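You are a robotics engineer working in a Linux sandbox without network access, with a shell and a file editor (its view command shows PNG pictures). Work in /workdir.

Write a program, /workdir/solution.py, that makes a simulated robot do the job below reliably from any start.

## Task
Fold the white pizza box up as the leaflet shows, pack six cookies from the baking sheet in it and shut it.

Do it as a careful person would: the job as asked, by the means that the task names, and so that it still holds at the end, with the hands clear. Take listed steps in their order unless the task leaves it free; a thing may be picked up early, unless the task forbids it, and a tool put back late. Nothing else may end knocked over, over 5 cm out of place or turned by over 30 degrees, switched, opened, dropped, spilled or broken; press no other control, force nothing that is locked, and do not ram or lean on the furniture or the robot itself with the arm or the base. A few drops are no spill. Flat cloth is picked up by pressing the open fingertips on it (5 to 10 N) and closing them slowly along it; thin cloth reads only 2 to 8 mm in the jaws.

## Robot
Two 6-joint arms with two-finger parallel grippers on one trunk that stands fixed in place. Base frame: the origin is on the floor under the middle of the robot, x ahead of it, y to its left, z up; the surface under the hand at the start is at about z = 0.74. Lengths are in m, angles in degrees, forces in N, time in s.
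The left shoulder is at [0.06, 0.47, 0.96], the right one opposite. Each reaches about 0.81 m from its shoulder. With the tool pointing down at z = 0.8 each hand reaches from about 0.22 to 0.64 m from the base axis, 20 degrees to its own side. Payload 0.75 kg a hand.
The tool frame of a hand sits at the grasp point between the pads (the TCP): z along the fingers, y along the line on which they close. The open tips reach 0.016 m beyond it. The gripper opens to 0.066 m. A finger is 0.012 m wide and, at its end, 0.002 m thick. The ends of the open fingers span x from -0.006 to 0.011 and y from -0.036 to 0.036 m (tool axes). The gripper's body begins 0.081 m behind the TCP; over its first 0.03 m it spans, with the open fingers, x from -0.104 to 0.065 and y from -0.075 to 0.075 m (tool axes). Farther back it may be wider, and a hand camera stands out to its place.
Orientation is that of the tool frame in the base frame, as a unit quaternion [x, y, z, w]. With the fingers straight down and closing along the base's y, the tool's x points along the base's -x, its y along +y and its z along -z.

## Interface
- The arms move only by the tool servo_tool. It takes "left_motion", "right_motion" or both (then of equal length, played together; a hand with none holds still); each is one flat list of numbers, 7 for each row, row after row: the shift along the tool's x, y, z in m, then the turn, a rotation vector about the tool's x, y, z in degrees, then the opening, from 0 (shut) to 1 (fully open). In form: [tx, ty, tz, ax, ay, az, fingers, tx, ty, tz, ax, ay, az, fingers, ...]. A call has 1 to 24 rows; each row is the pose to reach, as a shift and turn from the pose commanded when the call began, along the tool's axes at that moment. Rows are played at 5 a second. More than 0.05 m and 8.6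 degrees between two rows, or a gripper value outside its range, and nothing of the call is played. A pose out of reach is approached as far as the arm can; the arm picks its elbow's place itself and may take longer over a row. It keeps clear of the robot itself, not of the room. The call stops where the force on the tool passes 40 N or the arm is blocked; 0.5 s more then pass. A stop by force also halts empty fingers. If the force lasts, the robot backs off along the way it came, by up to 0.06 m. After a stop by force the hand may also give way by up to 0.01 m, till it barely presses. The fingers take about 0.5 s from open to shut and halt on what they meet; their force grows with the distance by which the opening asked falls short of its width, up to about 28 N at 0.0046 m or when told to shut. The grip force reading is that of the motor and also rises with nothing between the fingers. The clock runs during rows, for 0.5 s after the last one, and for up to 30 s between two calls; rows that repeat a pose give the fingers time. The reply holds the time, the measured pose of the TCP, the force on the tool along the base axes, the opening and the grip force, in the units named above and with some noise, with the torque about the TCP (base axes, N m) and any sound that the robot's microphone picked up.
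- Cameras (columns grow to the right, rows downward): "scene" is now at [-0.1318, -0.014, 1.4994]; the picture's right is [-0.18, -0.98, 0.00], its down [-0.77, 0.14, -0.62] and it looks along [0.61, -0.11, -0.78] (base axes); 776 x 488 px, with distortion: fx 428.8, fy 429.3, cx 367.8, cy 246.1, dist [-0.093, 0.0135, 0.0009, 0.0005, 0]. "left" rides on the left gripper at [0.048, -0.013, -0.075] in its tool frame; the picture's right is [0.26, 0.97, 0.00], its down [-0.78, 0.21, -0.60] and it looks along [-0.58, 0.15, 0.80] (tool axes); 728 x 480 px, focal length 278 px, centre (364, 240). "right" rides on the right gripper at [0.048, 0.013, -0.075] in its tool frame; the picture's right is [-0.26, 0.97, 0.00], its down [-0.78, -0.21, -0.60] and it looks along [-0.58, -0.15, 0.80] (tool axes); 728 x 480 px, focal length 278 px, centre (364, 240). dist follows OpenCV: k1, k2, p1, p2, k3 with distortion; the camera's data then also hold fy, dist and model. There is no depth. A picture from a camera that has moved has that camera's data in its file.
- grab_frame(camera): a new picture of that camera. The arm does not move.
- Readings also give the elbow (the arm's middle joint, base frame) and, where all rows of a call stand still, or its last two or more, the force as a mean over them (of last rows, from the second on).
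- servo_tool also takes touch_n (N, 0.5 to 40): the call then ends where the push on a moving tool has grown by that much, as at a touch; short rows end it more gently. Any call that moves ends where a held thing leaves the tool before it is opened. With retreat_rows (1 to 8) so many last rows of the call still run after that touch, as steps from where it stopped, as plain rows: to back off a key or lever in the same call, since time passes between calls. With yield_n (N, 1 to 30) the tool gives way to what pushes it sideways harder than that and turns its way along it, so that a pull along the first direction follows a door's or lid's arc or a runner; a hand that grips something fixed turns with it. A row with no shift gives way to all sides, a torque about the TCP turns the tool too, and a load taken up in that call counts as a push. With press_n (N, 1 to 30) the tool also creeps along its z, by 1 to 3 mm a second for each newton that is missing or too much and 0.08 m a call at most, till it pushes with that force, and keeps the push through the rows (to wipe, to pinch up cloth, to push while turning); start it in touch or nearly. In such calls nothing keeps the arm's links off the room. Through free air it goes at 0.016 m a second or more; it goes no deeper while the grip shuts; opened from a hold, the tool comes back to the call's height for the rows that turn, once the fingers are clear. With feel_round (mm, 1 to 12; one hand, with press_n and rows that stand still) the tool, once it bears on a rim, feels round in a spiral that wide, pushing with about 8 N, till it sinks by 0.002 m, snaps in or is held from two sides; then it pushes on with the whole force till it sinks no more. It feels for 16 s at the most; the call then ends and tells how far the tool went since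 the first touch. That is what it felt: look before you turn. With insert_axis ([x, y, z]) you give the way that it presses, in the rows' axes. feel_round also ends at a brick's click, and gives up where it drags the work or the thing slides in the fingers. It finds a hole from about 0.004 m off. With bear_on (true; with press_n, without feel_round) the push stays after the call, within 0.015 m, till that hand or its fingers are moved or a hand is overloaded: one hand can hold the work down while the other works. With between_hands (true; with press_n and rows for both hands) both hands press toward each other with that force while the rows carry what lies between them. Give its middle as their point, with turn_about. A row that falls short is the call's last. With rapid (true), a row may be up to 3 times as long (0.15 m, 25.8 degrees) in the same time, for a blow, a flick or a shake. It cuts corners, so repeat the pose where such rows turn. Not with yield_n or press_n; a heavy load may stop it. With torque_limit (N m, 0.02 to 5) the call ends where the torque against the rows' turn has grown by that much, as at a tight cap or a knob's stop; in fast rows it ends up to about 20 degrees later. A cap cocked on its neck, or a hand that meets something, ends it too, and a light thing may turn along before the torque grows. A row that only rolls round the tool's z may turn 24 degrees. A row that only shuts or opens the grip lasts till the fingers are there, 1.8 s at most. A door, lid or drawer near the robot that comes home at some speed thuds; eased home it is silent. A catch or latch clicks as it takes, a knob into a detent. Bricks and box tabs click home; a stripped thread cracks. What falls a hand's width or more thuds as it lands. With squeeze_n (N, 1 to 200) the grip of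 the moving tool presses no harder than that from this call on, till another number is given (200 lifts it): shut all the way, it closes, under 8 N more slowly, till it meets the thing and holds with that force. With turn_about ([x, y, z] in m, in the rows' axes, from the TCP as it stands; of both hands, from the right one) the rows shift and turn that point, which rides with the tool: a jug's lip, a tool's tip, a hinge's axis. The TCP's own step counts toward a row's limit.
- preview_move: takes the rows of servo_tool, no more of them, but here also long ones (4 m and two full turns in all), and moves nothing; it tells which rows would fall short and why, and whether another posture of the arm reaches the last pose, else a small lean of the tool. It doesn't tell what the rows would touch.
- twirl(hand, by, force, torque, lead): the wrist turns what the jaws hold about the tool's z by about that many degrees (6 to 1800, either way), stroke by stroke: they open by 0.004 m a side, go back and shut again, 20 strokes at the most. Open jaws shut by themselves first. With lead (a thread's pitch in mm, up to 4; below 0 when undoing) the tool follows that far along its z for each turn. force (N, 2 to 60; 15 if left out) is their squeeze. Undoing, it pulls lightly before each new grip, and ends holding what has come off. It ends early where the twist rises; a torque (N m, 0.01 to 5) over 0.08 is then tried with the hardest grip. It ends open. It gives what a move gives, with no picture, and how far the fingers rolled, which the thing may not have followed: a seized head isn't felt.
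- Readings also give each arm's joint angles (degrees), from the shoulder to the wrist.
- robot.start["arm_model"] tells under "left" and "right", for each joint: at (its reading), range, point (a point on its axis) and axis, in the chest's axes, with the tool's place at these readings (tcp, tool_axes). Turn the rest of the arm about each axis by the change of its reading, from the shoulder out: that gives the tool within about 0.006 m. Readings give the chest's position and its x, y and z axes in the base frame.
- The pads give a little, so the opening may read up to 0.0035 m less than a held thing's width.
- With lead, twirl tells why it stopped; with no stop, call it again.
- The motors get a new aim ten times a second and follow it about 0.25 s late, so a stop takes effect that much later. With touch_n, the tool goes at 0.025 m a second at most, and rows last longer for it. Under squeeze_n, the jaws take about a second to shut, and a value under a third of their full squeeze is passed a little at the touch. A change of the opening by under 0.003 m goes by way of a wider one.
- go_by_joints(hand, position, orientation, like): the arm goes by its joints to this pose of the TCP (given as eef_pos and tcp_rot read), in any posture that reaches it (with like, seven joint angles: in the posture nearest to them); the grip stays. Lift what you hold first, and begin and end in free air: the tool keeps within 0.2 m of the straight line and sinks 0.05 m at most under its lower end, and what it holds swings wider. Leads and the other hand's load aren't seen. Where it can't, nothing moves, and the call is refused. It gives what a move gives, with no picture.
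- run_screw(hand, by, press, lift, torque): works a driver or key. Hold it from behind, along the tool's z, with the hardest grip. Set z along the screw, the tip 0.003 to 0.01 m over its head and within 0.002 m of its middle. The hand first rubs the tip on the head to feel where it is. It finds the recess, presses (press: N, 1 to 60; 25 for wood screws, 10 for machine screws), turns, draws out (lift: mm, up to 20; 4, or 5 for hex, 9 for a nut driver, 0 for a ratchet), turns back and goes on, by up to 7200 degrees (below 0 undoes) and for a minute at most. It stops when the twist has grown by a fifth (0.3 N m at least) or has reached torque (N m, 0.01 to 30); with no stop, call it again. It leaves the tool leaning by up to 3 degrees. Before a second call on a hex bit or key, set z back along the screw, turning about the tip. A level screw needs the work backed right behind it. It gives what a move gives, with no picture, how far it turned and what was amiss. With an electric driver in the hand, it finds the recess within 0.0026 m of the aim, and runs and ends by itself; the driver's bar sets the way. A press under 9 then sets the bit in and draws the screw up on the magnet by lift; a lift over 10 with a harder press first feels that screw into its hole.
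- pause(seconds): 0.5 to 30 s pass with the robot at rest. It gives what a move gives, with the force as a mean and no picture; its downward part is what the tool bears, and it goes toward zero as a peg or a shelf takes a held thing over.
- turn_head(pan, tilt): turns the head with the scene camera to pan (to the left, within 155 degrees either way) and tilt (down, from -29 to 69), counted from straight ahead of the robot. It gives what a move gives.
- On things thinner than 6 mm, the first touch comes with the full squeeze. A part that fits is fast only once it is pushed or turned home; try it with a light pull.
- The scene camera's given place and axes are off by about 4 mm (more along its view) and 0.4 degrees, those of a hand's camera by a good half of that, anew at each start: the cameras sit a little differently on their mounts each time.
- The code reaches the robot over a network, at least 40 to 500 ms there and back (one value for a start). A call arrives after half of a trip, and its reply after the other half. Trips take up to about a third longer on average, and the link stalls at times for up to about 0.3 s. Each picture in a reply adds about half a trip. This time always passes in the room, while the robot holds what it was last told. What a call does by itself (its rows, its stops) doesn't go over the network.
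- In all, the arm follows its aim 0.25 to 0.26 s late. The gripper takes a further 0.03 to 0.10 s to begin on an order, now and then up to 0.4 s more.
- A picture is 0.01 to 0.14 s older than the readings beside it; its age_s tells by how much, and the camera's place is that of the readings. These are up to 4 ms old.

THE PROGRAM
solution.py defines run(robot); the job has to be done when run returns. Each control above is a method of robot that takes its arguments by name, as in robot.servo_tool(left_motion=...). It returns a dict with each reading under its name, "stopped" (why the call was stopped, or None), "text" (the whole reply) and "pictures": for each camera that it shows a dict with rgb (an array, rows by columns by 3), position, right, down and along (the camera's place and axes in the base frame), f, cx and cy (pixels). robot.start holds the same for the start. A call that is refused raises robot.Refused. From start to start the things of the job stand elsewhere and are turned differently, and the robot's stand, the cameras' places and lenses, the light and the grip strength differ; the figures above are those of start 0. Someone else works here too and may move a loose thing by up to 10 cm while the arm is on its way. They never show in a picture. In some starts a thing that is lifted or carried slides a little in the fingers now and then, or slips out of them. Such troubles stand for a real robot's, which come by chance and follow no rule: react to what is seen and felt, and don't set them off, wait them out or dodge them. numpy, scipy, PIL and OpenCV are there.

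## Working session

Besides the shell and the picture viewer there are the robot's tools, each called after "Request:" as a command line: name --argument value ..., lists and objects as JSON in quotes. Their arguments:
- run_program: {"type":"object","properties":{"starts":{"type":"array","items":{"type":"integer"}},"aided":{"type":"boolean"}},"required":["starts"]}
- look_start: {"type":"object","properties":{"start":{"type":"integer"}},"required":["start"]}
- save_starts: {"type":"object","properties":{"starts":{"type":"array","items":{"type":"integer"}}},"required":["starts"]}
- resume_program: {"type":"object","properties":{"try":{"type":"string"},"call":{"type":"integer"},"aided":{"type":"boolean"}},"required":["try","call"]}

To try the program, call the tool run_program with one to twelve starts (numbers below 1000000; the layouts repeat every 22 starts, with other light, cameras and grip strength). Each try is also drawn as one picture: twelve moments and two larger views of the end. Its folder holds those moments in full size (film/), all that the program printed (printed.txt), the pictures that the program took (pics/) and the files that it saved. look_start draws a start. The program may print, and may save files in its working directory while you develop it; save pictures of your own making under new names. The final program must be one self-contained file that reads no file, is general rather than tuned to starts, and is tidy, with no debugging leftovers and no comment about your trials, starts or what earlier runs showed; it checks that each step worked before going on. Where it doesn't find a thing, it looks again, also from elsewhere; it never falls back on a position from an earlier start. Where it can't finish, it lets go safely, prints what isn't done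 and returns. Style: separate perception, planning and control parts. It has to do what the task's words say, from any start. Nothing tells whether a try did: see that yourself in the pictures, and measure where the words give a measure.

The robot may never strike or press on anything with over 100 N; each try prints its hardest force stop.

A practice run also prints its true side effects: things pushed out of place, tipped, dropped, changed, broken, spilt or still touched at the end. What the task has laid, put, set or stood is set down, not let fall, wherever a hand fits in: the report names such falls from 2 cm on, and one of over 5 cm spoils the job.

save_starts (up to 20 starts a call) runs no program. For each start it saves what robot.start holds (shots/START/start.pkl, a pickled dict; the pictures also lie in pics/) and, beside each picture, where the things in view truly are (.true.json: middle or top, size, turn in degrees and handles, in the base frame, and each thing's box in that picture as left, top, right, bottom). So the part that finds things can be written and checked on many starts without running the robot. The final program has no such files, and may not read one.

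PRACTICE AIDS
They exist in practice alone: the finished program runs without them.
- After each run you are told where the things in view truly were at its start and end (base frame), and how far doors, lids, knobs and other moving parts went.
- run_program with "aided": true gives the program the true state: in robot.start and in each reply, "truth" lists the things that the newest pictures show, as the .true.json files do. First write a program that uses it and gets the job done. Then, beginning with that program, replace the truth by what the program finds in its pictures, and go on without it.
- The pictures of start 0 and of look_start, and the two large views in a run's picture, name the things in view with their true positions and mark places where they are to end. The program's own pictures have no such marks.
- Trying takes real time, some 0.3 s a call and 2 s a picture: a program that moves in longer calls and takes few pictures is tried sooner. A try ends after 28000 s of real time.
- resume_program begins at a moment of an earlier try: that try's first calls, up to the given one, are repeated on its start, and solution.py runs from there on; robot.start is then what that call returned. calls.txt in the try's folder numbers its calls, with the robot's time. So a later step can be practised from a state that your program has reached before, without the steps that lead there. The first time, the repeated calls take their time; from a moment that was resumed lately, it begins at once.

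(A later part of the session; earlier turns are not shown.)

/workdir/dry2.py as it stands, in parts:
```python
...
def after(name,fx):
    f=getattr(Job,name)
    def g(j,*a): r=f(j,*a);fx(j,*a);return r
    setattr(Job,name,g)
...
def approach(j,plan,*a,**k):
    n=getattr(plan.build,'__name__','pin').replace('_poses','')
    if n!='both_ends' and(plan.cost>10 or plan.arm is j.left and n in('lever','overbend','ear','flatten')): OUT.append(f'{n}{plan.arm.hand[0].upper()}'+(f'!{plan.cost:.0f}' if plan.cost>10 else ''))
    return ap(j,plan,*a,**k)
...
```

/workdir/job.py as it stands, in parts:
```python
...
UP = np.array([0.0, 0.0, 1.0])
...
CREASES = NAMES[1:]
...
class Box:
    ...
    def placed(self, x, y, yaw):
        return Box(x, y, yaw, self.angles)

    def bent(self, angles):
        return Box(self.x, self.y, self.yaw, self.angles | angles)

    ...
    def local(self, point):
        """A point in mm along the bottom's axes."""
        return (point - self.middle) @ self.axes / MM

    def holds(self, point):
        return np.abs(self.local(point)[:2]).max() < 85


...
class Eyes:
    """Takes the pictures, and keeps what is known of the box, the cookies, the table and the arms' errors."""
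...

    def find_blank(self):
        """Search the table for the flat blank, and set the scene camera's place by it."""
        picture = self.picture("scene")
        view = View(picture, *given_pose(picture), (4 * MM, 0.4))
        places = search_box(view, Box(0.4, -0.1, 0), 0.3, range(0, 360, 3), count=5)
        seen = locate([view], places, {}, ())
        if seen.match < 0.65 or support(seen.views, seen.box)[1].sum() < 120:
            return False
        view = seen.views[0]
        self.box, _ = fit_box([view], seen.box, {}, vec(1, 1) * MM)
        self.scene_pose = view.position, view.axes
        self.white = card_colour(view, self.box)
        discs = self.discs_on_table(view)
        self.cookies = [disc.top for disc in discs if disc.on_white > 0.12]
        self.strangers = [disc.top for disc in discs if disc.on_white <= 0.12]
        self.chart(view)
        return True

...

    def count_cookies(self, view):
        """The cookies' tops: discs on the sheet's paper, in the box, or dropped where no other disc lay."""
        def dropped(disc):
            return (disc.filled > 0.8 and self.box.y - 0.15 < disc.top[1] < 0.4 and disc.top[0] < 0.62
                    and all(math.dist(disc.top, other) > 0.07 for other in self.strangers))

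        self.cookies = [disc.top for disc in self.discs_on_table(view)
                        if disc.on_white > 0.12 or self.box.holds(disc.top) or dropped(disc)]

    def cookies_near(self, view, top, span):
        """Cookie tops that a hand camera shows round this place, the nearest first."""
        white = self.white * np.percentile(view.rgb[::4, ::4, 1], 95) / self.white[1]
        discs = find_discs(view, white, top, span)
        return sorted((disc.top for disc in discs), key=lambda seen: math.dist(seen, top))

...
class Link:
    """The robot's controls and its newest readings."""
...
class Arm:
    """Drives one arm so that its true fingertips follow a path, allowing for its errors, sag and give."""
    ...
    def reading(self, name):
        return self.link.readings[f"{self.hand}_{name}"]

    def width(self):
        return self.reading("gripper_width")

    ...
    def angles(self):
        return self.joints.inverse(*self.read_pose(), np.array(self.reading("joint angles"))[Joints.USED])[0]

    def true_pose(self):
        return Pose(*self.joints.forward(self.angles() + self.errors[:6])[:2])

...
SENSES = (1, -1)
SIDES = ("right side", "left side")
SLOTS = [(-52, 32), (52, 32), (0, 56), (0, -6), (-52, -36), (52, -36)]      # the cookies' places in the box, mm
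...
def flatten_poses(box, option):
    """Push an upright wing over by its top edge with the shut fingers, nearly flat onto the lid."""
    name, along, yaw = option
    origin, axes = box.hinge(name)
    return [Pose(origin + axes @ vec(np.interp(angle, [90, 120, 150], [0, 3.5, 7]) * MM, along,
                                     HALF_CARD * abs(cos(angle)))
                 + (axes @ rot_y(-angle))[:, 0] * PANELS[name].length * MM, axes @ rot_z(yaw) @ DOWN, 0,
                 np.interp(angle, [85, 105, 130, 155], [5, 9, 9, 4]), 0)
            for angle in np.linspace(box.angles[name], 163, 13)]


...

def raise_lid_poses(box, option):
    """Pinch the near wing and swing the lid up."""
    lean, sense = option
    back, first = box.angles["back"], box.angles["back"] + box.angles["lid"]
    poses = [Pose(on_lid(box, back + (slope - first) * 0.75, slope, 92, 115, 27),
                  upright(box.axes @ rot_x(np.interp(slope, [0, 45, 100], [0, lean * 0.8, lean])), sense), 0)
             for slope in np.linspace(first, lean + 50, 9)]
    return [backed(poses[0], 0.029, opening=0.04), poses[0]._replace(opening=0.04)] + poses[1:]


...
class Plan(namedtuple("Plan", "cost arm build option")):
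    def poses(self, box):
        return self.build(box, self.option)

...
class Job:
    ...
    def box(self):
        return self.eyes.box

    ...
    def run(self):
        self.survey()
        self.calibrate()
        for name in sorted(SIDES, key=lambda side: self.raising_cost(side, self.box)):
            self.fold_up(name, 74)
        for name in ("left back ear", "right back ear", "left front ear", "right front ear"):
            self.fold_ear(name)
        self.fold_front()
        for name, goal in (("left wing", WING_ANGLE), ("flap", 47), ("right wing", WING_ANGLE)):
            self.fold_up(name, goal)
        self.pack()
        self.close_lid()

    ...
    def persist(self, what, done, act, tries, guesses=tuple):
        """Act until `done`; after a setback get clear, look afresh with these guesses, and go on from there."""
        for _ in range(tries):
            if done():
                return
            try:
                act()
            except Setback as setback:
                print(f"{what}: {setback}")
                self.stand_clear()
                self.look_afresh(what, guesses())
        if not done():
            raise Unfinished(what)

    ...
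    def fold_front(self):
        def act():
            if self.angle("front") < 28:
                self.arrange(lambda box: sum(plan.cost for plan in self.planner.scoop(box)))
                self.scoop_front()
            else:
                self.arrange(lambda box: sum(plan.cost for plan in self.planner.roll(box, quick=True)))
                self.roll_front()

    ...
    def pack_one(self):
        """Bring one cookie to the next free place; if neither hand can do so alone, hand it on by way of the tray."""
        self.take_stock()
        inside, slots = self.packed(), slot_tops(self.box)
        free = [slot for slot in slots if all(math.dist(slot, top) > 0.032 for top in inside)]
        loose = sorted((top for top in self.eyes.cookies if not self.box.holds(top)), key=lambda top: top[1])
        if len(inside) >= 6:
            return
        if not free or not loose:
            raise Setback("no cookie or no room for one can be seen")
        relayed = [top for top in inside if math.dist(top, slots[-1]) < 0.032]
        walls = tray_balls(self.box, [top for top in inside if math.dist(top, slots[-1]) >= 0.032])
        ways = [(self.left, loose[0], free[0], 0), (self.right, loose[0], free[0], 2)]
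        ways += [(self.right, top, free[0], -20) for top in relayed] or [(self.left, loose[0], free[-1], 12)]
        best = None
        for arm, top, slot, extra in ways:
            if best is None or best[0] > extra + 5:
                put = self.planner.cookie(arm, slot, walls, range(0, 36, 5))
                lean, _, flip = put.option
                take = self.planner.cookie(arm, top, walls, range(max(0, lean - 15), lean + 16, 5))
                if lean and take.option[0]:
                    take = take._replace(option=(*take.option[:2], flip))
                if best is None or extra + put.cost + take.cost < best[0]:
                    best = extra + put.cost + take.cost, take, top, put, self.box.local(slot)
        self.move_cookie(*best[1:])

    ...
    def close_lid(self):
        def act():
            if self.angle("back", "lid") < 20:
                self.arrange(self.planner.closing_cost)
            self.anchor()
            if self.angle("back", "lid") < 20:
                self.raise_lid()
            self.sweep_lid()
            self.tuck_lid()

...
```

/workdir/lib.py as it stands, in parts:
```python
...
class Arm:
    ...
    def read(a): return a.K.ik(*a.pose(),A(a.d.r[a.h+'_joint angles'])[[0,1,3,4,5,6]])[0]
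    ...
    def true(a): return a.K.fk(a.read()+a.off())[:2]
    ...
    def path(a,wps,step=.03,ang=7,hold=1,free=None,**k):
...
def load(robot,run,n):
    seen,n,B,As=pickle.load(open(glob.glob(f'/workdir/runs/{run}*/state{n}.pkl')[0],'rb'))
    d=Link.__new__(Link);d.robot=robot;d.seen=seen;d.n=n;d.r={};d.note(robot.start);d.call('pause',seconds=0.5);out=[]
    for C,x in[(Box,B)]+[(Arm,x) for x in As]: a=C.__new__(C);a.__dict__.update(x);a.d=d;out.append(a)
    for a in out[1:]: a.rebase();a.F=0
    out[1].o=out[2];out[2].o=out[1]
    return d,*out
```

```bash
cd /workdir && export OMP_NUM_THREADS=1 OPENBLAS_NUM_THREADS=1; (timeout 560 python3 dry2.py 1 2 3 4 5 6 7 8 9 11 > /tmp/d1.txt 2>&1 &  timeout 560 python3 dry2.py 12 13 14 15 16 17 18 19 20 21 > /tmp/d2.txt 2>&1; wait); cat /tmp/d1.txt /tmp/d2.txt
```

```text
1 31s/894s (322,-74,158) ls rs (430,-74,180) lbe rbe lfe (355,-14,180) earL rfe (385,-74,180) fw llw lf rlw (430,-74,180) pack cl0/5 cr0/0 cl20/35!1/13 cl20/35!0/13 cl5/20 cl10/25 cl0/5 shut 0
2 40s/951s (307,-201,152) ls rs (430,-171,180) lbe (400,-171,180) rbe lfe (340,-186,180) rfe (370,-171,180) fw llw (355,-96,180) lf rlw (430,-96,180) pack cl0/15 cr0/0 cl0/15 cr0/0 cl0/15 cr0/0 cl10/25 cl15/30 cl0/15 shut 0
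3 28s/947s (334,-65,143) ls rs lbe (340,-65,180) rbe (400,-95,180) lfe (355,-20,180) earL rfe (355,-20,170) earL fw (370,-35,180) (340,-50,180) llw lf rlw (430,-50,180) (415,-35,180) pack cl15/30 cl0/15 cl10/25 cl0/10 cl0/10 cl0/0 shut 0
4 26s/980s (381,-119,179) rs (415,-119,179) ls (370,-119,170) lbe rbe (385,-119,180) lfe (325,-164,180) rfe (370,-119,180) fw llw (370,-89,180) lf rlw (430,-89,180) pack cl0/10 cr0/0 cl0/10 cr0/0 cl0/10 cr0/0 cl10/25 cl10/25 cl0/10 shut 0
5 74s/897s (311,-299,203) ls (325,-239,203) rs (430,-239,180) lbe rbe lfe (400,-254,180) rfe fw (415,-179,180) llw (400,-149,170) lf rlw (430,-104,180) pack cr15/0 cr5/0 cr0/0 cl15/30 cl15/30!0/16 cl0/15 shut 0
6 65s/930s (374,-221,175) ls rs (430,-221,180) lbe rbe lfe (400,-251,180) rfe fw (415,-191,180) llw (415,-146,170) lf rlw (430,-116,180) pack cr5/0 cr0/0 cl5/20 cr0/0 cl20/35 cl5/20 cr0/0 cl5/20 shut 0
7 53s/661s (468,-193,178) rs ls (400,-223,180) lbe rbe lfe (385,-238,180) rfe fw (385,-178,180) llw (385,-148,170) lf rlw (460,-103,180) pack [okies: the left arm cannot reach] [Not done: packing six cookies.]
8 123s/883s (379,-275,168) ls rs (430,-275,180) lbe rbe lfe rfe fw (385,-290,180) (355,-185,180) llw (430,-155,170) lf rlw (460,-155,170) pack cr0/0 cr0/0 cr15/0 cr5/0 cr15/0 cl20/35!0/24 shut 0
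9 88s/921s (368,-261,191) ls rs (430,-261,180) lbe rbe lfe (415,-276,180) rfe fw (400,-276,190) (370,-186,180) llw (385,-186,160) lf rlw (385,-231,190) (370,-216,180) pack cr0/0 cr0/0 cr15/0!37/0 cr5/0 cr15/0 cl20/35!0/28 shut 0
12 24s/964s (399,-96,182) rs (430,-96,182) ls (355,-126,180) lbe rbe earR!11 lfe (325,-171,180) rfe (370,-171,180) fw llw (370,-96,180) lf rlw (430,-96,180) pack cl0/15 cr0/0 cl0/15 cr0/0 cl0/15 cr0/0 cl10/25 cl15/30 cl0/15 shut 0
13 44s/941s (356,-199,212) rs (415,-154,212) crowd!10 crowd!10 crowd!10 crowd!10 (430,-154,180) ls (385,-184,180) lbe rbe lfe (355,-199,180) rfe fw llw (355,-94,180) lf rlw (430,-94,180) pack cr15/0 cl0/15 cr0/0 cl0/15 cr0/0 cl10/25 cl10/25 cl0/15 shut 0
14 40s/957s (366,-183,149) ls rs lbe rbe (370,-183,180) lfe (355,-198,180) rfe fw llw (355,-93,180) lf rlw (430,-93,180) pack cl0/15 cr0/0 cl0/15 cr0/0 cl0/15 cr0/0 cl10/25 cl10/25 cl0/15 shut 0
15 79s/882s (351,-240,202) ls rs (430,-240,180) lbe rbe lfe (400,-255,180) rfe fw (400,-180,180) llw (400,-150,170) lf rlw (430,-105,180) pack cr0/0 cr15/0 cr15/0 cl15/30 cl20/35!2/15 cl0/15 shut 0
16 17s/930s (461,-64,183) rs (430,-79,183) ls (355,-124,180) lbe rbe earR!11 lfe (340,-34,180) earL rfe (385,-79,180) fw llw lf rlw (430,-79,180) pack cl0/10 cr0/0 cl20/35!0/17 cl0/10 cr0/0 cl5/20 cl10/25 cl0/10 shut 0
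17 35s/941s (361,-142,168) ls rs (415,-142,170) lbe rbe earR!11 lfe (325,-172,180) rfe (370,-172,180) fw llw (355,-97,180) lf rlw (430,-97,180) pack cl0/15 cr0/0 cl0/15 cr0/0 cl0/15 cr0/0 cl10/25 cl15/30 cl0/15 shut 0
18 44s/950s (310,-148,178) ls rs (430,-163,180) lbe rbe lfe (340,-178,180) rfe (370,-178,180) fw llw (370,-148,170) lf rlw (430,-103,180) pack cl0/15 cr0/0 cl0/15 cr0/0 cl0/15 cr0/0 cl15/30 cl15/30!0/14 cl0/15 shut 0
19 51s/654s (448,-240,185) rs ls (400,-240,180) lbe rbe lfe rfe fw (400,-180,180) llw (400,-150,170) lf rlw (460,-105,180) pack [okies: the left arm cannot reach] [Not done: packing six cookies.]
20 18s/915s (404,-28,185) rs (430,-88,185) ls (355,-133,180) lbe rbe lfe (310,-58,180) earL rfe (385,-73,180) fw llw lf rlw (430,-73,180) pack cl0/5 cr0/0 cl20/35!2/13 cl20/35!1/12 cl5/20 cl10/25 cl0/5 shut 0
21 40s/943s (382,-201,147) ls rs lbe rbe (385,-201,180) lfe (370,-216,180) rfe fw (340,-186,180) llw (340,-96,180) lf rlw (430,-96,180) pack cr10/0 cl0/15 cr0/0 cl0/15 cr0/0 cl10/25 cl15/30 cl0/15 shut 0
```

```bash
cd /workdir && sed -n 1,200p lib.py | grep -n -A45 'class Link' | head -90; grep -n -A22 'class Box' lib.py | head -50; cat exp1.py | head -30; ls runs/057_start* | head -30; cat runs/057_start*/printed.txt | head; python3 -c "
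import json;print(json.dumps(json.load(open('shots/0/pics/000_scene.true.json')))[:2500])"
```

```text
24:class Link:
25-    def __init__(s,robot): s.robot=robot;s.r={};s.seen={};s.now={};s.n=0;s.note(robot.start)
26-    def note(s,r):
27-        s.r={**s.r,**r};s.now={}
28-        if r.get('truth'): s.cookies=[A(t['centre']) for t in r['truth'] if t['name']=='cookie']
29-        for t in r.get('truth',[]) or []:
30-            k=t['name'].replace('white pizza box','').strip();k=''.join(w[0] for w in k.split()) if 'pizza' in t['name'] else k
31-            s.seen[k or 'b']=s.now[k or 'b']=t
32-        return r
33-    def call(s,name,**k):
34-        s.n+=1;r=s.note(getattr(s.robot,name)(**k))
35-        if 'click' in r['text'] or 'thud' in r['text'] or 'sound' in r['text']: log('SOUND',[l for l in r['text'].split('\n') if 'click' in l or 'thud' in l or 'sound' in l])
36-        return r
37-    def pic(s,c,name=None):
38-        p=s.call('grab_frame',camera=c)['pictures'][c]
39-        if name is None: name=f'p{s.n:03d}{c[0]}'
40-        cv2.imwrite(name+'.png',p['rgb'][...,::-1]);json.dump({'r':{k:v for k,v in s.r.items() if k not in('pictures','text','arm_model')},**{k:(v.tolist() if hasattr(v,'tolist') else v) for k,v in p.items() if k!='rgb'}},open(name+'.json','w'))
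41-        return p
42-    def state(s):
43-        b=s.now.get('b');o=f"box{f1(A(b['centre'])*1e3,0)} {b['yaw']:.0f}"+(f" t{b['tilt']}" if b['tilt'] else '') if b else ''
44-        return o+''.join(f" {k}={t['now']:.0f}" for k,t in s.now.items() if k in PAN and abs(t['now'])>1.5)
45-import math
46-def ry(a): c,s=math.cos(a),math.sin(a);return A([[c,0,s],[0,1,0],[-s,0,c]])
47-def rz(a): c,s=math.cos(a),math.sin(a);return A([[c,-s,0],[s,c,0],[0,0,1]])
48-def cross(a,b): return a[...,[1,2,0]]*b[...,[2,0,1]]-a[...,[2,0,1]]*b[...,[1,2,0]]
49-class Kin:
50-    U=A([.0595,0,.3]);T=A([0,0,.1997])+TIP
51-    def __init__(s,start,h):
52-        m=start['arm_model'][h];k=[0,1,3,4,5,6];s.rng=A(m['range'])[k];s.pt=A(m['point'])[k]+start['chest position'];s.S=s.pt[1];s.sg=A([1,1,1,1,1,1.])
53-        if h=='left': s.sg[[0,3,5]]=-1
54-    def fk(s,q):
55-        q=np.radians(q*s.sg);R1=rz(q[0]);E=s.S+R1@(ry(q[1])@s.U);R3=R1@ry(q[1]+q[2]);W=E+R3[:,2]*.3;R4=R3@rz(q[3]);R=R4@ry(q[4])@rz(q[5]);p=W+R@s.T
56-        P=A([s.S,s.S,E,W-R3[:,2]*.1,W,W+R[:,2]*.1047]);X=A([UP,R1[:,1],R1[:,1],R3[:,2],R4[:,1],R[:,2]])*s.sg[:,None]
57-        return p,R,np.concatenate([cross(X,p-P),X],1).T,P
58-    def ik(s,p,R,q=None):
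59-        w=p-R@s.T-s.S;r=math.hypot(w[0],w[1]);D=math.hypot(r,w[2]);L=math.hypot(.0595,.3);k=math.atan2(.0595,.3);e=max(0,D-L-.2999,.06-D);D=min(max(D,.06),L+.2999)
60-        q0=math.atan2(w[1],w[0]);q1=math.atan2(r,w[2])-math.acos((L*L+D*D-.09)/(2*L*D))-k;q2=k+math.pi-math.acos((L*L+.09-D*D)/(.6*L))
61-        M=(rz(q0)@ry(q1+q2)).T@R;o=np.degrees([q0,q1,q2,math.atan2(M[1,2],M[0,2]),math.acos(min(1,M[2,2])),math.atan2(M[2,1],-M[2,0])])*s.sg
62-        if q is not None: o[3::2]+=360*np.round((q[3::2]-o[3::2])/360)
63-        c=np.clip(o,s.rng[:,0],s.rng[:,1]);return c,e+np.abs(c-o).max()*.0174
64-    def solve(s,p,R): return s.ik(p,R)
65-class Arm:
66-    GIVE=A([.9,.2,.2,.8,.37,3.])
67-    def __init__(a,d,h):
68-        a.d=d;a.h=h;a.K=Kin(d.robot.start,h);a.x=np.zeros(12);a.loc=np.zeros(6);a.obs=[];a.taps=[];a.s=np.zeros(6);a.g=min(OPEN,a.width());a.F=0;a.stops=0;a.side=0;a.rebase();a.last=a.want()
69-    def width(a): return a.d.r[a.h+'_gripper_width']
182:class Box:
183-    def __init__(b,d): b.d=d;b.ang={k:0. for k in PAN};b.sync()
184-    def sync(b):
185-        d=b.d;P=[];Q=[];W=[]
186-        for k,t in d.seen.items():
187-            if k in PAN and 'now' in t: b.ang[k]=t['now']
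188-        if 'b' in d.now: P.append([0,0]);Q.append(d.now['b']['centre'][:2])
189-        o0,B0=getattr(b,'o',None),getattr(b,'B',None);b.o=np.zeros(3);b.B=np.eye(3)
190-        for k,u in d.now.items():
191-            if k in PAN and k not in('rlw','llw'): P.append(b.hinge(k)[0][:2]);Q.append(u['pivot'][:2])
192-        t=d.seen['b'];yaw=t['yaw'] if 'b' in d.now or B0 is None else rv(B0)[2]
193-        if not P: b.o,b.B=o0,B0;return b
194-        P=A(P);Q=A(Q);f=lambda x:np.r_[((P@rot('z',x[2])[:2,:2].T+x[:2]-Q)*1e3).ravel(),(x[2]-yaw)*(1 if 'b' in d.now else .1)]
195-        x=least_squares(f,[*t['centre'][:2],yaw]).x;b.o=A([x[0],x[1],TABLE+.0015]);b.B=rot('z',x[2]);return b
196-    def panel(b,k,ang=None):
197-        if k=='b': return b.o,b.B
198-        o,H=b.hinge(k,ang);par,p,a,L=PAN[k];R=H@rot('y',-{**b.ang,**(ang or {})}[k])@rot('z',-a)
199-        return o-R@A([*p,0])*1e-3,R
200-    def hinge(b,k,ang=None):
201-        par,p,a,L=PAN[k];o,R=b.panel(par,ang);return o+R@A([*p,0])*1e-3,R@rot('z',a)
202-    def W(b,x,y,z): return b.o+b.B@A([x,y,z])*1e-3
203-def save(d,b,*arms):
204-    pickle.dump((d.seen,d.n,{k:v for k,v in b.__dict__.items() if k!='d'},[{k:v for k,v in a.__dict__.items() if k not in('d','o')} for a in arms]),open(f'state{d.n}.pkl','wb'));log('saved',d.n)
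import sys,traceback; sys.path.insert(0,'/workdir')
from skills import *
def run(robot):
    d=Link(robot);b=Box(d);a=Arm(d,'right');l=Arm(d,'left');a.o=l;l.o=a;a.calib(b);park(l)
    for x,y,yaw,t in[(20,-60,0,0),(-50,20,70,20),(40,60,-60,0),(-30,240,-100,0)]:
        a.travel(b.W(x,y,110),rot('z',yaw)@rot('x',t)@DOWN);a.calib(b)
    a.touch(b.W(0,30,1.5),DOWN)
    for k in('llw','ls'):
        f=Flap(a,b,k,ys=(0,.02,-.02,.04))
        if f.cost>20: log('skip',k);continue
        try: a.travel(*f.P(0,OPEN,.02),OPEN);f.sync();a.plan([f.P(-2.9,OPEN),f.P(13,.05)],.03,7)
        except Unreachable: log('skip',k);continue
        for dx in(.003,0,.006):
          for t0 in(-2.9,-2.5,-2.1,-1.7):
            f.ph=0;f.N=17;f.d=min(.026,.063-f.L);f.z=0
            a.go(*f.P(t0,OPEN,.005),OPEN,fix=1);ok=a.go(*f.W(t0,OPEN,N=13),hold=1)
            if ok:
                f.settle();F=a.force()[2];f.z+=.001*np.clip((F-28)/4,0,2)-.001*np.clip((14.6-F)/3,0,2);ok=a.go(*f.W(t0,OPEN),hold=1)
            if ok:
                sh=f.share();F=a.force()[2];ti=f.tilt();T,Wd,Ph=f.track(0,t0,13.4);g=Wd[-1]-.022;end=T[-1]
                ok=a.path([f.W(t0,Wd[0],g,dx=0)],squeeze_n=8,hold=3);w1=a.width()
            if ok: ok=a.path([f.W(t0,Wd[0],g,dx=dx)],squeeze_n=14,hold=2)
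            if ok:
                w2=a.width();Fx=(f.H.T@a.force())[0];t2=f.tilt();sh2=f.share();S=d.r['right_grip_force'];Wd=Wd+np.clip(w2-Wd[0],-.004,.004);ts=np.r_[t0+.4*np.arange(1,7),np.arange(t0+3.4,end-.5,1.2),end]
                way=lambda ts,dx,k=0:[f.W(t,np.interp(t,T,Wd),g,(f.N+max(0,t)*.45),dx=dx) for t in ts]
                ok=a.path(way(ts,dx),hold=1);d.pic('right')
                log(f"{k} dx{dx*1e3:.0f} t{t0} ti{ti:.1f}/{t2:.1f} sh{sh:.1f}/{sh2:.1f} F{F:.0f} w{w1*1e3:.0f}/{w2*1e3:.0f}/{a.width()*1e3:.0f} S{S:.0f} Fx{Fx:.0f}/{(f.H.T@a.force())[0]:.0f} tilt{f.tilt()-end:.1f} ->",d.now.get(k,{}).get('now'))
                if ok: a.path(way([t0+6,t0+3],0)+[f.W(t0+3,Wd[0],g,0,z=.001)],hold=0)
            p,R=a.want();a.path([(p+UP*.004,R,None,0),(p+UP*.006,R,OPEN),f.P(0,OPEN,.012)],hold=0);f.sync()
        a.go(*f.P(0,OPEN,.05),hold=0);a.rep('end')
runs/057_start1:
calls.txt
film
film.png
log.txt
p001r.json
p001r.png
p004r.json
p004r.png
p006r.json
p006r.png
p008r.json
p008r.png
p010r.json
p010r.png
p015r.json
p015r.png
p023r.json
p023r.png
p026r.json
p026r.png
p033r.json
p033r.png
p036r.json
p036r.png
p043r.json
p043r.png
p046r.json
p046r.png
p053r.json
{"time_s": 0.0, "things": [{"name": "white pizza box", "centre": [0.443, -0.223, 0.741], "size": [0.193, 0.203, 0.003], "yaw": -161.0, "tilt": 0, "foot_top_z": [0.74, 0.743], "box": [356, 204, 478, 297]}, {"name": "cookie", "centre": [0.407, 0.16, 0.753], "size": [0.05, 0.05, 0.018], "yaw": -161.0, "tilt": 0, "foot_top_z": [0.744, 0.761], "box": [232, 272, 257, 295]}, {"name": "white pizza box inside", "top": [0.443, -0.225, 0.743], "size": [0.166, 0.166], "yaw": -161.0}, {"name": "cookie", "centre": [0.338, 0.068, 0.753], "size": [0.05, 0.05, 0.018], "yaw": 149.0, "tilt": 0, "foot_top_z": [0.744, 0.761],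 "box": [277, 292, 303, 317]}, {"name": "cookie", "centre": [0.489, 0.172, 0.753], "size": [0.05, 0.05, 0.018], "yaw": -61.0, "tilt": 0, "foot_top_z": [0.744, 0.761], "box": [227, 244, 251, 265]}, {"name": "cookie", "centre": [0.501, 0.093, 0.753], "size": [0.05, 0.05, 0.018], "yaw": -11.0, "tilt": 0, "foot_top_z": [0.744, 0.761], "box": [262, 235, 286, 256]}, {"name": "cookie", "centre": [0.419, 0.081, 0.753], "size": [0.05, 0.05, 0.018], "yaw": -111.0, "tilt": 0, "foot_top_z": [0.744, 0.761], "box": [269, 262, 293, 284]}, {"name": "cookie", "centre": [0.326, 0.148, 0.753], "size": [0.05, 0.05, 0.018], "yaw": 99.0, "tilt": 0, "foot_top_z": [0.744, 0.761], "box": [238, 303, 264, 328]}, {"name": "white pizza box right front ear", "centre": [0.288, -0.142, 0.741], "handles": [[0.284, -0.119, 0.741]], "moves": "turns", "axis": [0.95, 0.32, 0.0], "pivot": [0.296, -0.169, 0.741], "now": -0.0, "shut_open": [90.0, 0.0], "box": [378, 298, 414, 324]}, {"name": "white pizza box front wall", "centre": [0.402, -0.104, 0.741], "moves": "turns", "axis": [0.95, 0.32, 0.0], "pivot": [0.41, -0.127, 0.741], "now": -0.0, "shut_open": [90.0, 0.0], "box": [337, 236, 401, 308]}, {"name": "white pizza box wall top", "centre": [0.393, -0.078, 0.741], "moves": "turns", "axis": [0.95, 0.32, 0.0], "pivot": [0.395, -0.082, 0.741], "now": -0.0, "shut_open": [90.0, 0.0], "box": [336, 244, 380, 308]}, {"name": "white pizza box inner wall", "centre": [0.385, -0.053, 0.741], "handles": [[0.38, -0.038, 0.741]], "moves": "turns", "axis": [0.95, 0.32, 0.0], "pivot": [0.392, -0.075, 0.741], "now": 0.0, "shut_open": [90.0, 0.0], "box": [318, 245, 377, 317]}, {"name": "white pizza box right side", "centre": [0.329, -0.262, 0.741], "moves": "turns", "axis": [-0.32, 0.95, 0.0], "pivot": [0.352, -0.254, 0.741],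 "now": 0.0, "shut_open": [90.0, 0.0], "box": [402, 259, 491, 314]}, {"name": "baking sh
```

```bash
cd /workdir && ls runs/057_start1/pics | head -5; cat runs/057_start1/calls.txt | head -5 | cut -c1-200; du -sh runs; df -h /workdir | tail -1; grep -n "cwd\|START\|argv" main_dev.py skills.py lib.py | head
cat > devrun.py <<'EOF'
import sys,os,re,time,pickle,traceback,glob;sys.path.insert(0,'/workdir')
import numpy as np,cv2
import job
from job import *
SH={'rs':'right side','ls':'left side','rfe':'right front ear','lfe':'left front ear','rbe':'right back ear','lbe':'left back ear','fw':'front','wt':'rim','iw':'inner','bw':'back','l':'lid','rlw':'right wing','llw':'left wing','lf':'flap'}
SN={v:k for k,v in SH.items()}
RESCUE=True
S=type('S',(),dict(n=0,clock=0,now={},cookies=[],film=False,job=None,rec=None,depth=0))
def log(*a):
    with open('log.txt','a') as f: f.write(f'{S.clock:4.0f} '+' '.join(map(str,a))+'\n')
def f1(v,d=0): return '['+' '.join(f'{x:.{d}f}' for x in v)+']'
_call=Link.call
def call(s,control,**k):
    S.n+=1;r=_call(s,control,**k);S.clock=r.get('clock',S.clock)
    if control=='grab_frame':
        for t in r.get('truth') or []:
            n=t['name'].replace('white pizza box','').strip();n=''.join(w[0] for w in n.split()) if 'pizza' in t['name'] else n
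            S.now[n or 'b']=t
        c=[np.array(t['centre']) for t in r.get('truth') or [] if t['name']=='cookie']
        if c: S.cookies=c
        p=r['pictures'][k['camera']];cv2.imwrite(f'p{S.n:04d}{k["camera"][0]}.jpg',p['rgb'][...,::-1],[1,92])
    snd=[l for l in r['text'].split('\n') if re.search('click|thud|sound|crack',l)]
    if snd: log('SOUND',' '.join(snd)[:120])
    if r.get('stopped'): log('STOP',r['stopped'][:150])
    elif 'short' in r['text']: log('SHORT',[l for l in r['text'].split('\n') if 'short' in l][0][:150])
    return r
Link.call=call
def truth_box(box):
    ang={SH[k]:t['now'] for k,t in S.now.items() if k in SH and 'now' in t};b=box.bent(ang);t=S.now.get('b')
    if t: b=b.placed(t['centre'][0],t['centre'][1],t['yaw']%360)
    return b,ang,t
def state(box,names=()):
    b,ang,t=truth_box(box);o=f'({box.x*1e3:.0f},{box.y*1e3:.0f},{box.yaw:.0f})'
    bad=False
    if t:
        e=[(box.x-b.x)*1e3,(box.y-b.y)*1e3,(box.yaw-b.yaw+180)%360-180];o+=f1(e)+(f't{t["tilt"]}' if t['tilt'] else '');bad=max(map(abs,e))>7
    for n in CREASES:
        d=box.angles[n]-ang[n] if n in ang else None
        if n in names or d is not None and abs(d)>4: o+=f' {SN[n]}={box.angles[n]:.0f}'+(f'/{ang[n]:.0f}' if n in ang else '')
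        bad|=d is not None and abs(d)>(25 if n in('rim','inner') else 12)
    return o,bad
_track=job.track
def track(views,box,guesses=(),give=3.):
    S.rec=dict(n=S.n,poses=[(v.position,v.axes,v.slack) for v in views],box=(box.x,box.y,box.yaw,box.angles),guesses=guesses,give=give,truth=dict(S.now),white=S.job.eyes.white)
    pickle.dump(S.rec,open(f'k{S.n:04d}.pkl','wb'));S.seen=_track(views,box,guesses,give);return S.seen
job.track=track
_look=Eyes.look
def look(e,arm=None,guesses=(),give=3.):
    S.now={};names=[n for o in guesses for n in o[0]];err=None
    try: seen=_look(e,arm,guesses,give)
    except Setback as x: err=x;seen=S.seen
    o,bad=state(seen.box,names)
    log(f' look#{S.n}{arm.hand[0] if arm else ""} m{seen.match:.2f}',o,*(['BAD'] if bad else []),*([f'ERR {err}'] if err else []))
    if RESCUE and S.now and(bad or err):
        e.box=truth_box(seen.box if not err else e.box)[0];return seen._replace(box=e.box)
    if err: raise err
    return seen
Eyes.look=look
def wrap(cls,name,before=None,after=None):
    f=getattr(cls,name)
    def g(s,*a,**k):
        if before: before(s,*a)
        r=f(s,*a,**k)
        if after: after(s,r,*a)
        return r
    setattr(cls,name,g)
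def opt(o): return re.sub(r'np.float64|[\' ]','',str(tuple(round(x,3) if isinstance(x,float) else SN.get(x,x) if isinstance(x,str) else x for x in o)))
wrap(Job,'persist',lambda j,what,*a:log('##',what))
wrap(Job,'approach',lambda j,p,*a:log(' plan',getattr(p.build,'__name__','lean').replace('_poses',''),p.arm.hand[0],opt(p.option),f'c{p.cost:.0f}'))
wrap(Eyes,'sight',None,lambda e,r,arm:log(' sight',arm.hand[0],r,f1(arm.errors[:6],1),f1(e.shift,1)))
wrap(Eyes,'tap',lambda e,arm,h:log(' tap',arm.hand[0],f'{(arm.true_pose().tip[2]-h)*1e3:.1f}',f1(arm.reading('force'))),lambda e,r,arm,h:log('   ',f1(arm.errors,1),f1(e.shift,1)))
wrap(Eyes,'find_blank',None,lambda e,r:log(' blank',r,*([state(e.box)[0],len(e.cookies),len(e.strangers)] if r else [])))
wrap(Arm,'shut',None,lambda a,r,*x:log(f'  shut {a.hand[0]} {r*1e3:.1f}'))
def near(c): return f1(min((c-t-UP*.008 for t in S.cookies),key=np.linalg.norm)*1e3) if S.cookies else ''
wrap(Eyes,'cookies_near',None,lambda e,r,v,top,span:log('  near',len(r),*([f1((r[0]-top)*1e3),'err',near(r[0])] if r else [])))
wrap(Eyes,'count_cookies',None,lambda e,r,v:log('  count',len(e.cookies),[f1(e.box.local(c)[:2]) for c in e.cookies if e.box.holds(c)]))
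wrap(Job,'move_cookie',lambda j,t,top,p,s:log(' cookie',t.arm.hand[0],t.option,p.option,f'c{t.cost:.0f}/{p.cost:.0f}',f1(s[:2])))
wrap(Job,'seat',None,lambda j,r,arm,l,*a:log(f'  seat rise {l.rise*1e3:.1f} F{arm.reading("force")[2]:.0f}'))
for n in('raise_lid','sweep_lid','tuck_lid','anchor','scoop_front','roll_front'): wrap(Job,n,lambda j,n=n:log(' >',n))
_move=Arm.move
def move(a,poses,*x,**k):
    try: _move(a,poses,*x,**k)
    finally:
        if S.film:
            S.now={};S.job.link.call('grab_frame',camera='scene');n=S.n
            if S.film>1: S.job.link.call('grab_frame',camera='left')
            b,ang,t=truth_box(S.job.box)
            log(f'   #{n}',a.hand[0],f1(b.local(a.true_pose().tip)),'e',f1((b.local(a.true_pose().tip)-b.local(poses[-1].tip))),'F',f1(a.reading('force')@b.axes),f'w{a.width()*1e3:.0f}',f'({b.x*1e3:.0f},{b.y*1e3:.0f},{b.yaw:.0f})',' '.join(f'{SN[n]}={ang[n]:.0f}' for n in('back','lid','flap','left wing','right wing') if n in ang))
Arm.move=move
wrap(Job,'sweep_lid',lambda j:setattr(S,'film',1));wrap(Job,'tuck_lid',lambda j:setattr(S,'film',2));wrap(Job,'stand_clear',lambda j:setattr(S,'film',0));wrap(Job,'park',lambda j,a:setattr(S,'film',0))
wrap(Job,'__init__',None,lambda j,r,*a:setattr(S,'job',j))
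def say(s): log('!!',s);print(s)
job.print=say
def run(robot):
    m=re.search(r'start(\d+)',os.getcwd());S.start=int(m.group(1)) if m else None
    if S.start is None:
        d={int(f.split('/')[-2]):np.abs(np.array(pickle.load(open(f,'rb'))['right_eef_pos'])-robot.start['right_eef_pos']).sum() for f in glob.glob('/workdir/shots/*/start.pkl')};S.start=min(d,key=d.get)
    log(os.getcwd(),S.start)
    for t in robot.start.get('truth') or []:
        if t['name']=='white pizza box': S.now['b']=t
    exec(open('/workdir/variant.py').read(),globals())
    t0=time.process_time()
    try: job.run(robot)
    except Exception: log(traceback.format_exc());print(traceback.format_exc()[-600:])
    log('end cpu',round(time.process_time()-t0),'calls',S.n)
EOF
cat > variant.py <<'EOF'
job.WING_ANGLE=88 if S.start in(0,10,4) else 74
EOF
cp devrun.py solution.py
```

```text
000_left.json
000_left.png
000_right.json
000_right.png
000_scene.json
1 0.2 s grab_frame
2 2.6 s servo_tool
3 4.7 s servo_tool
4 4.8 s grab_frame
5 8.6 s servo_tool
3.0G	runs
/dev/vda        252G  4.5G   77G   6% /
```

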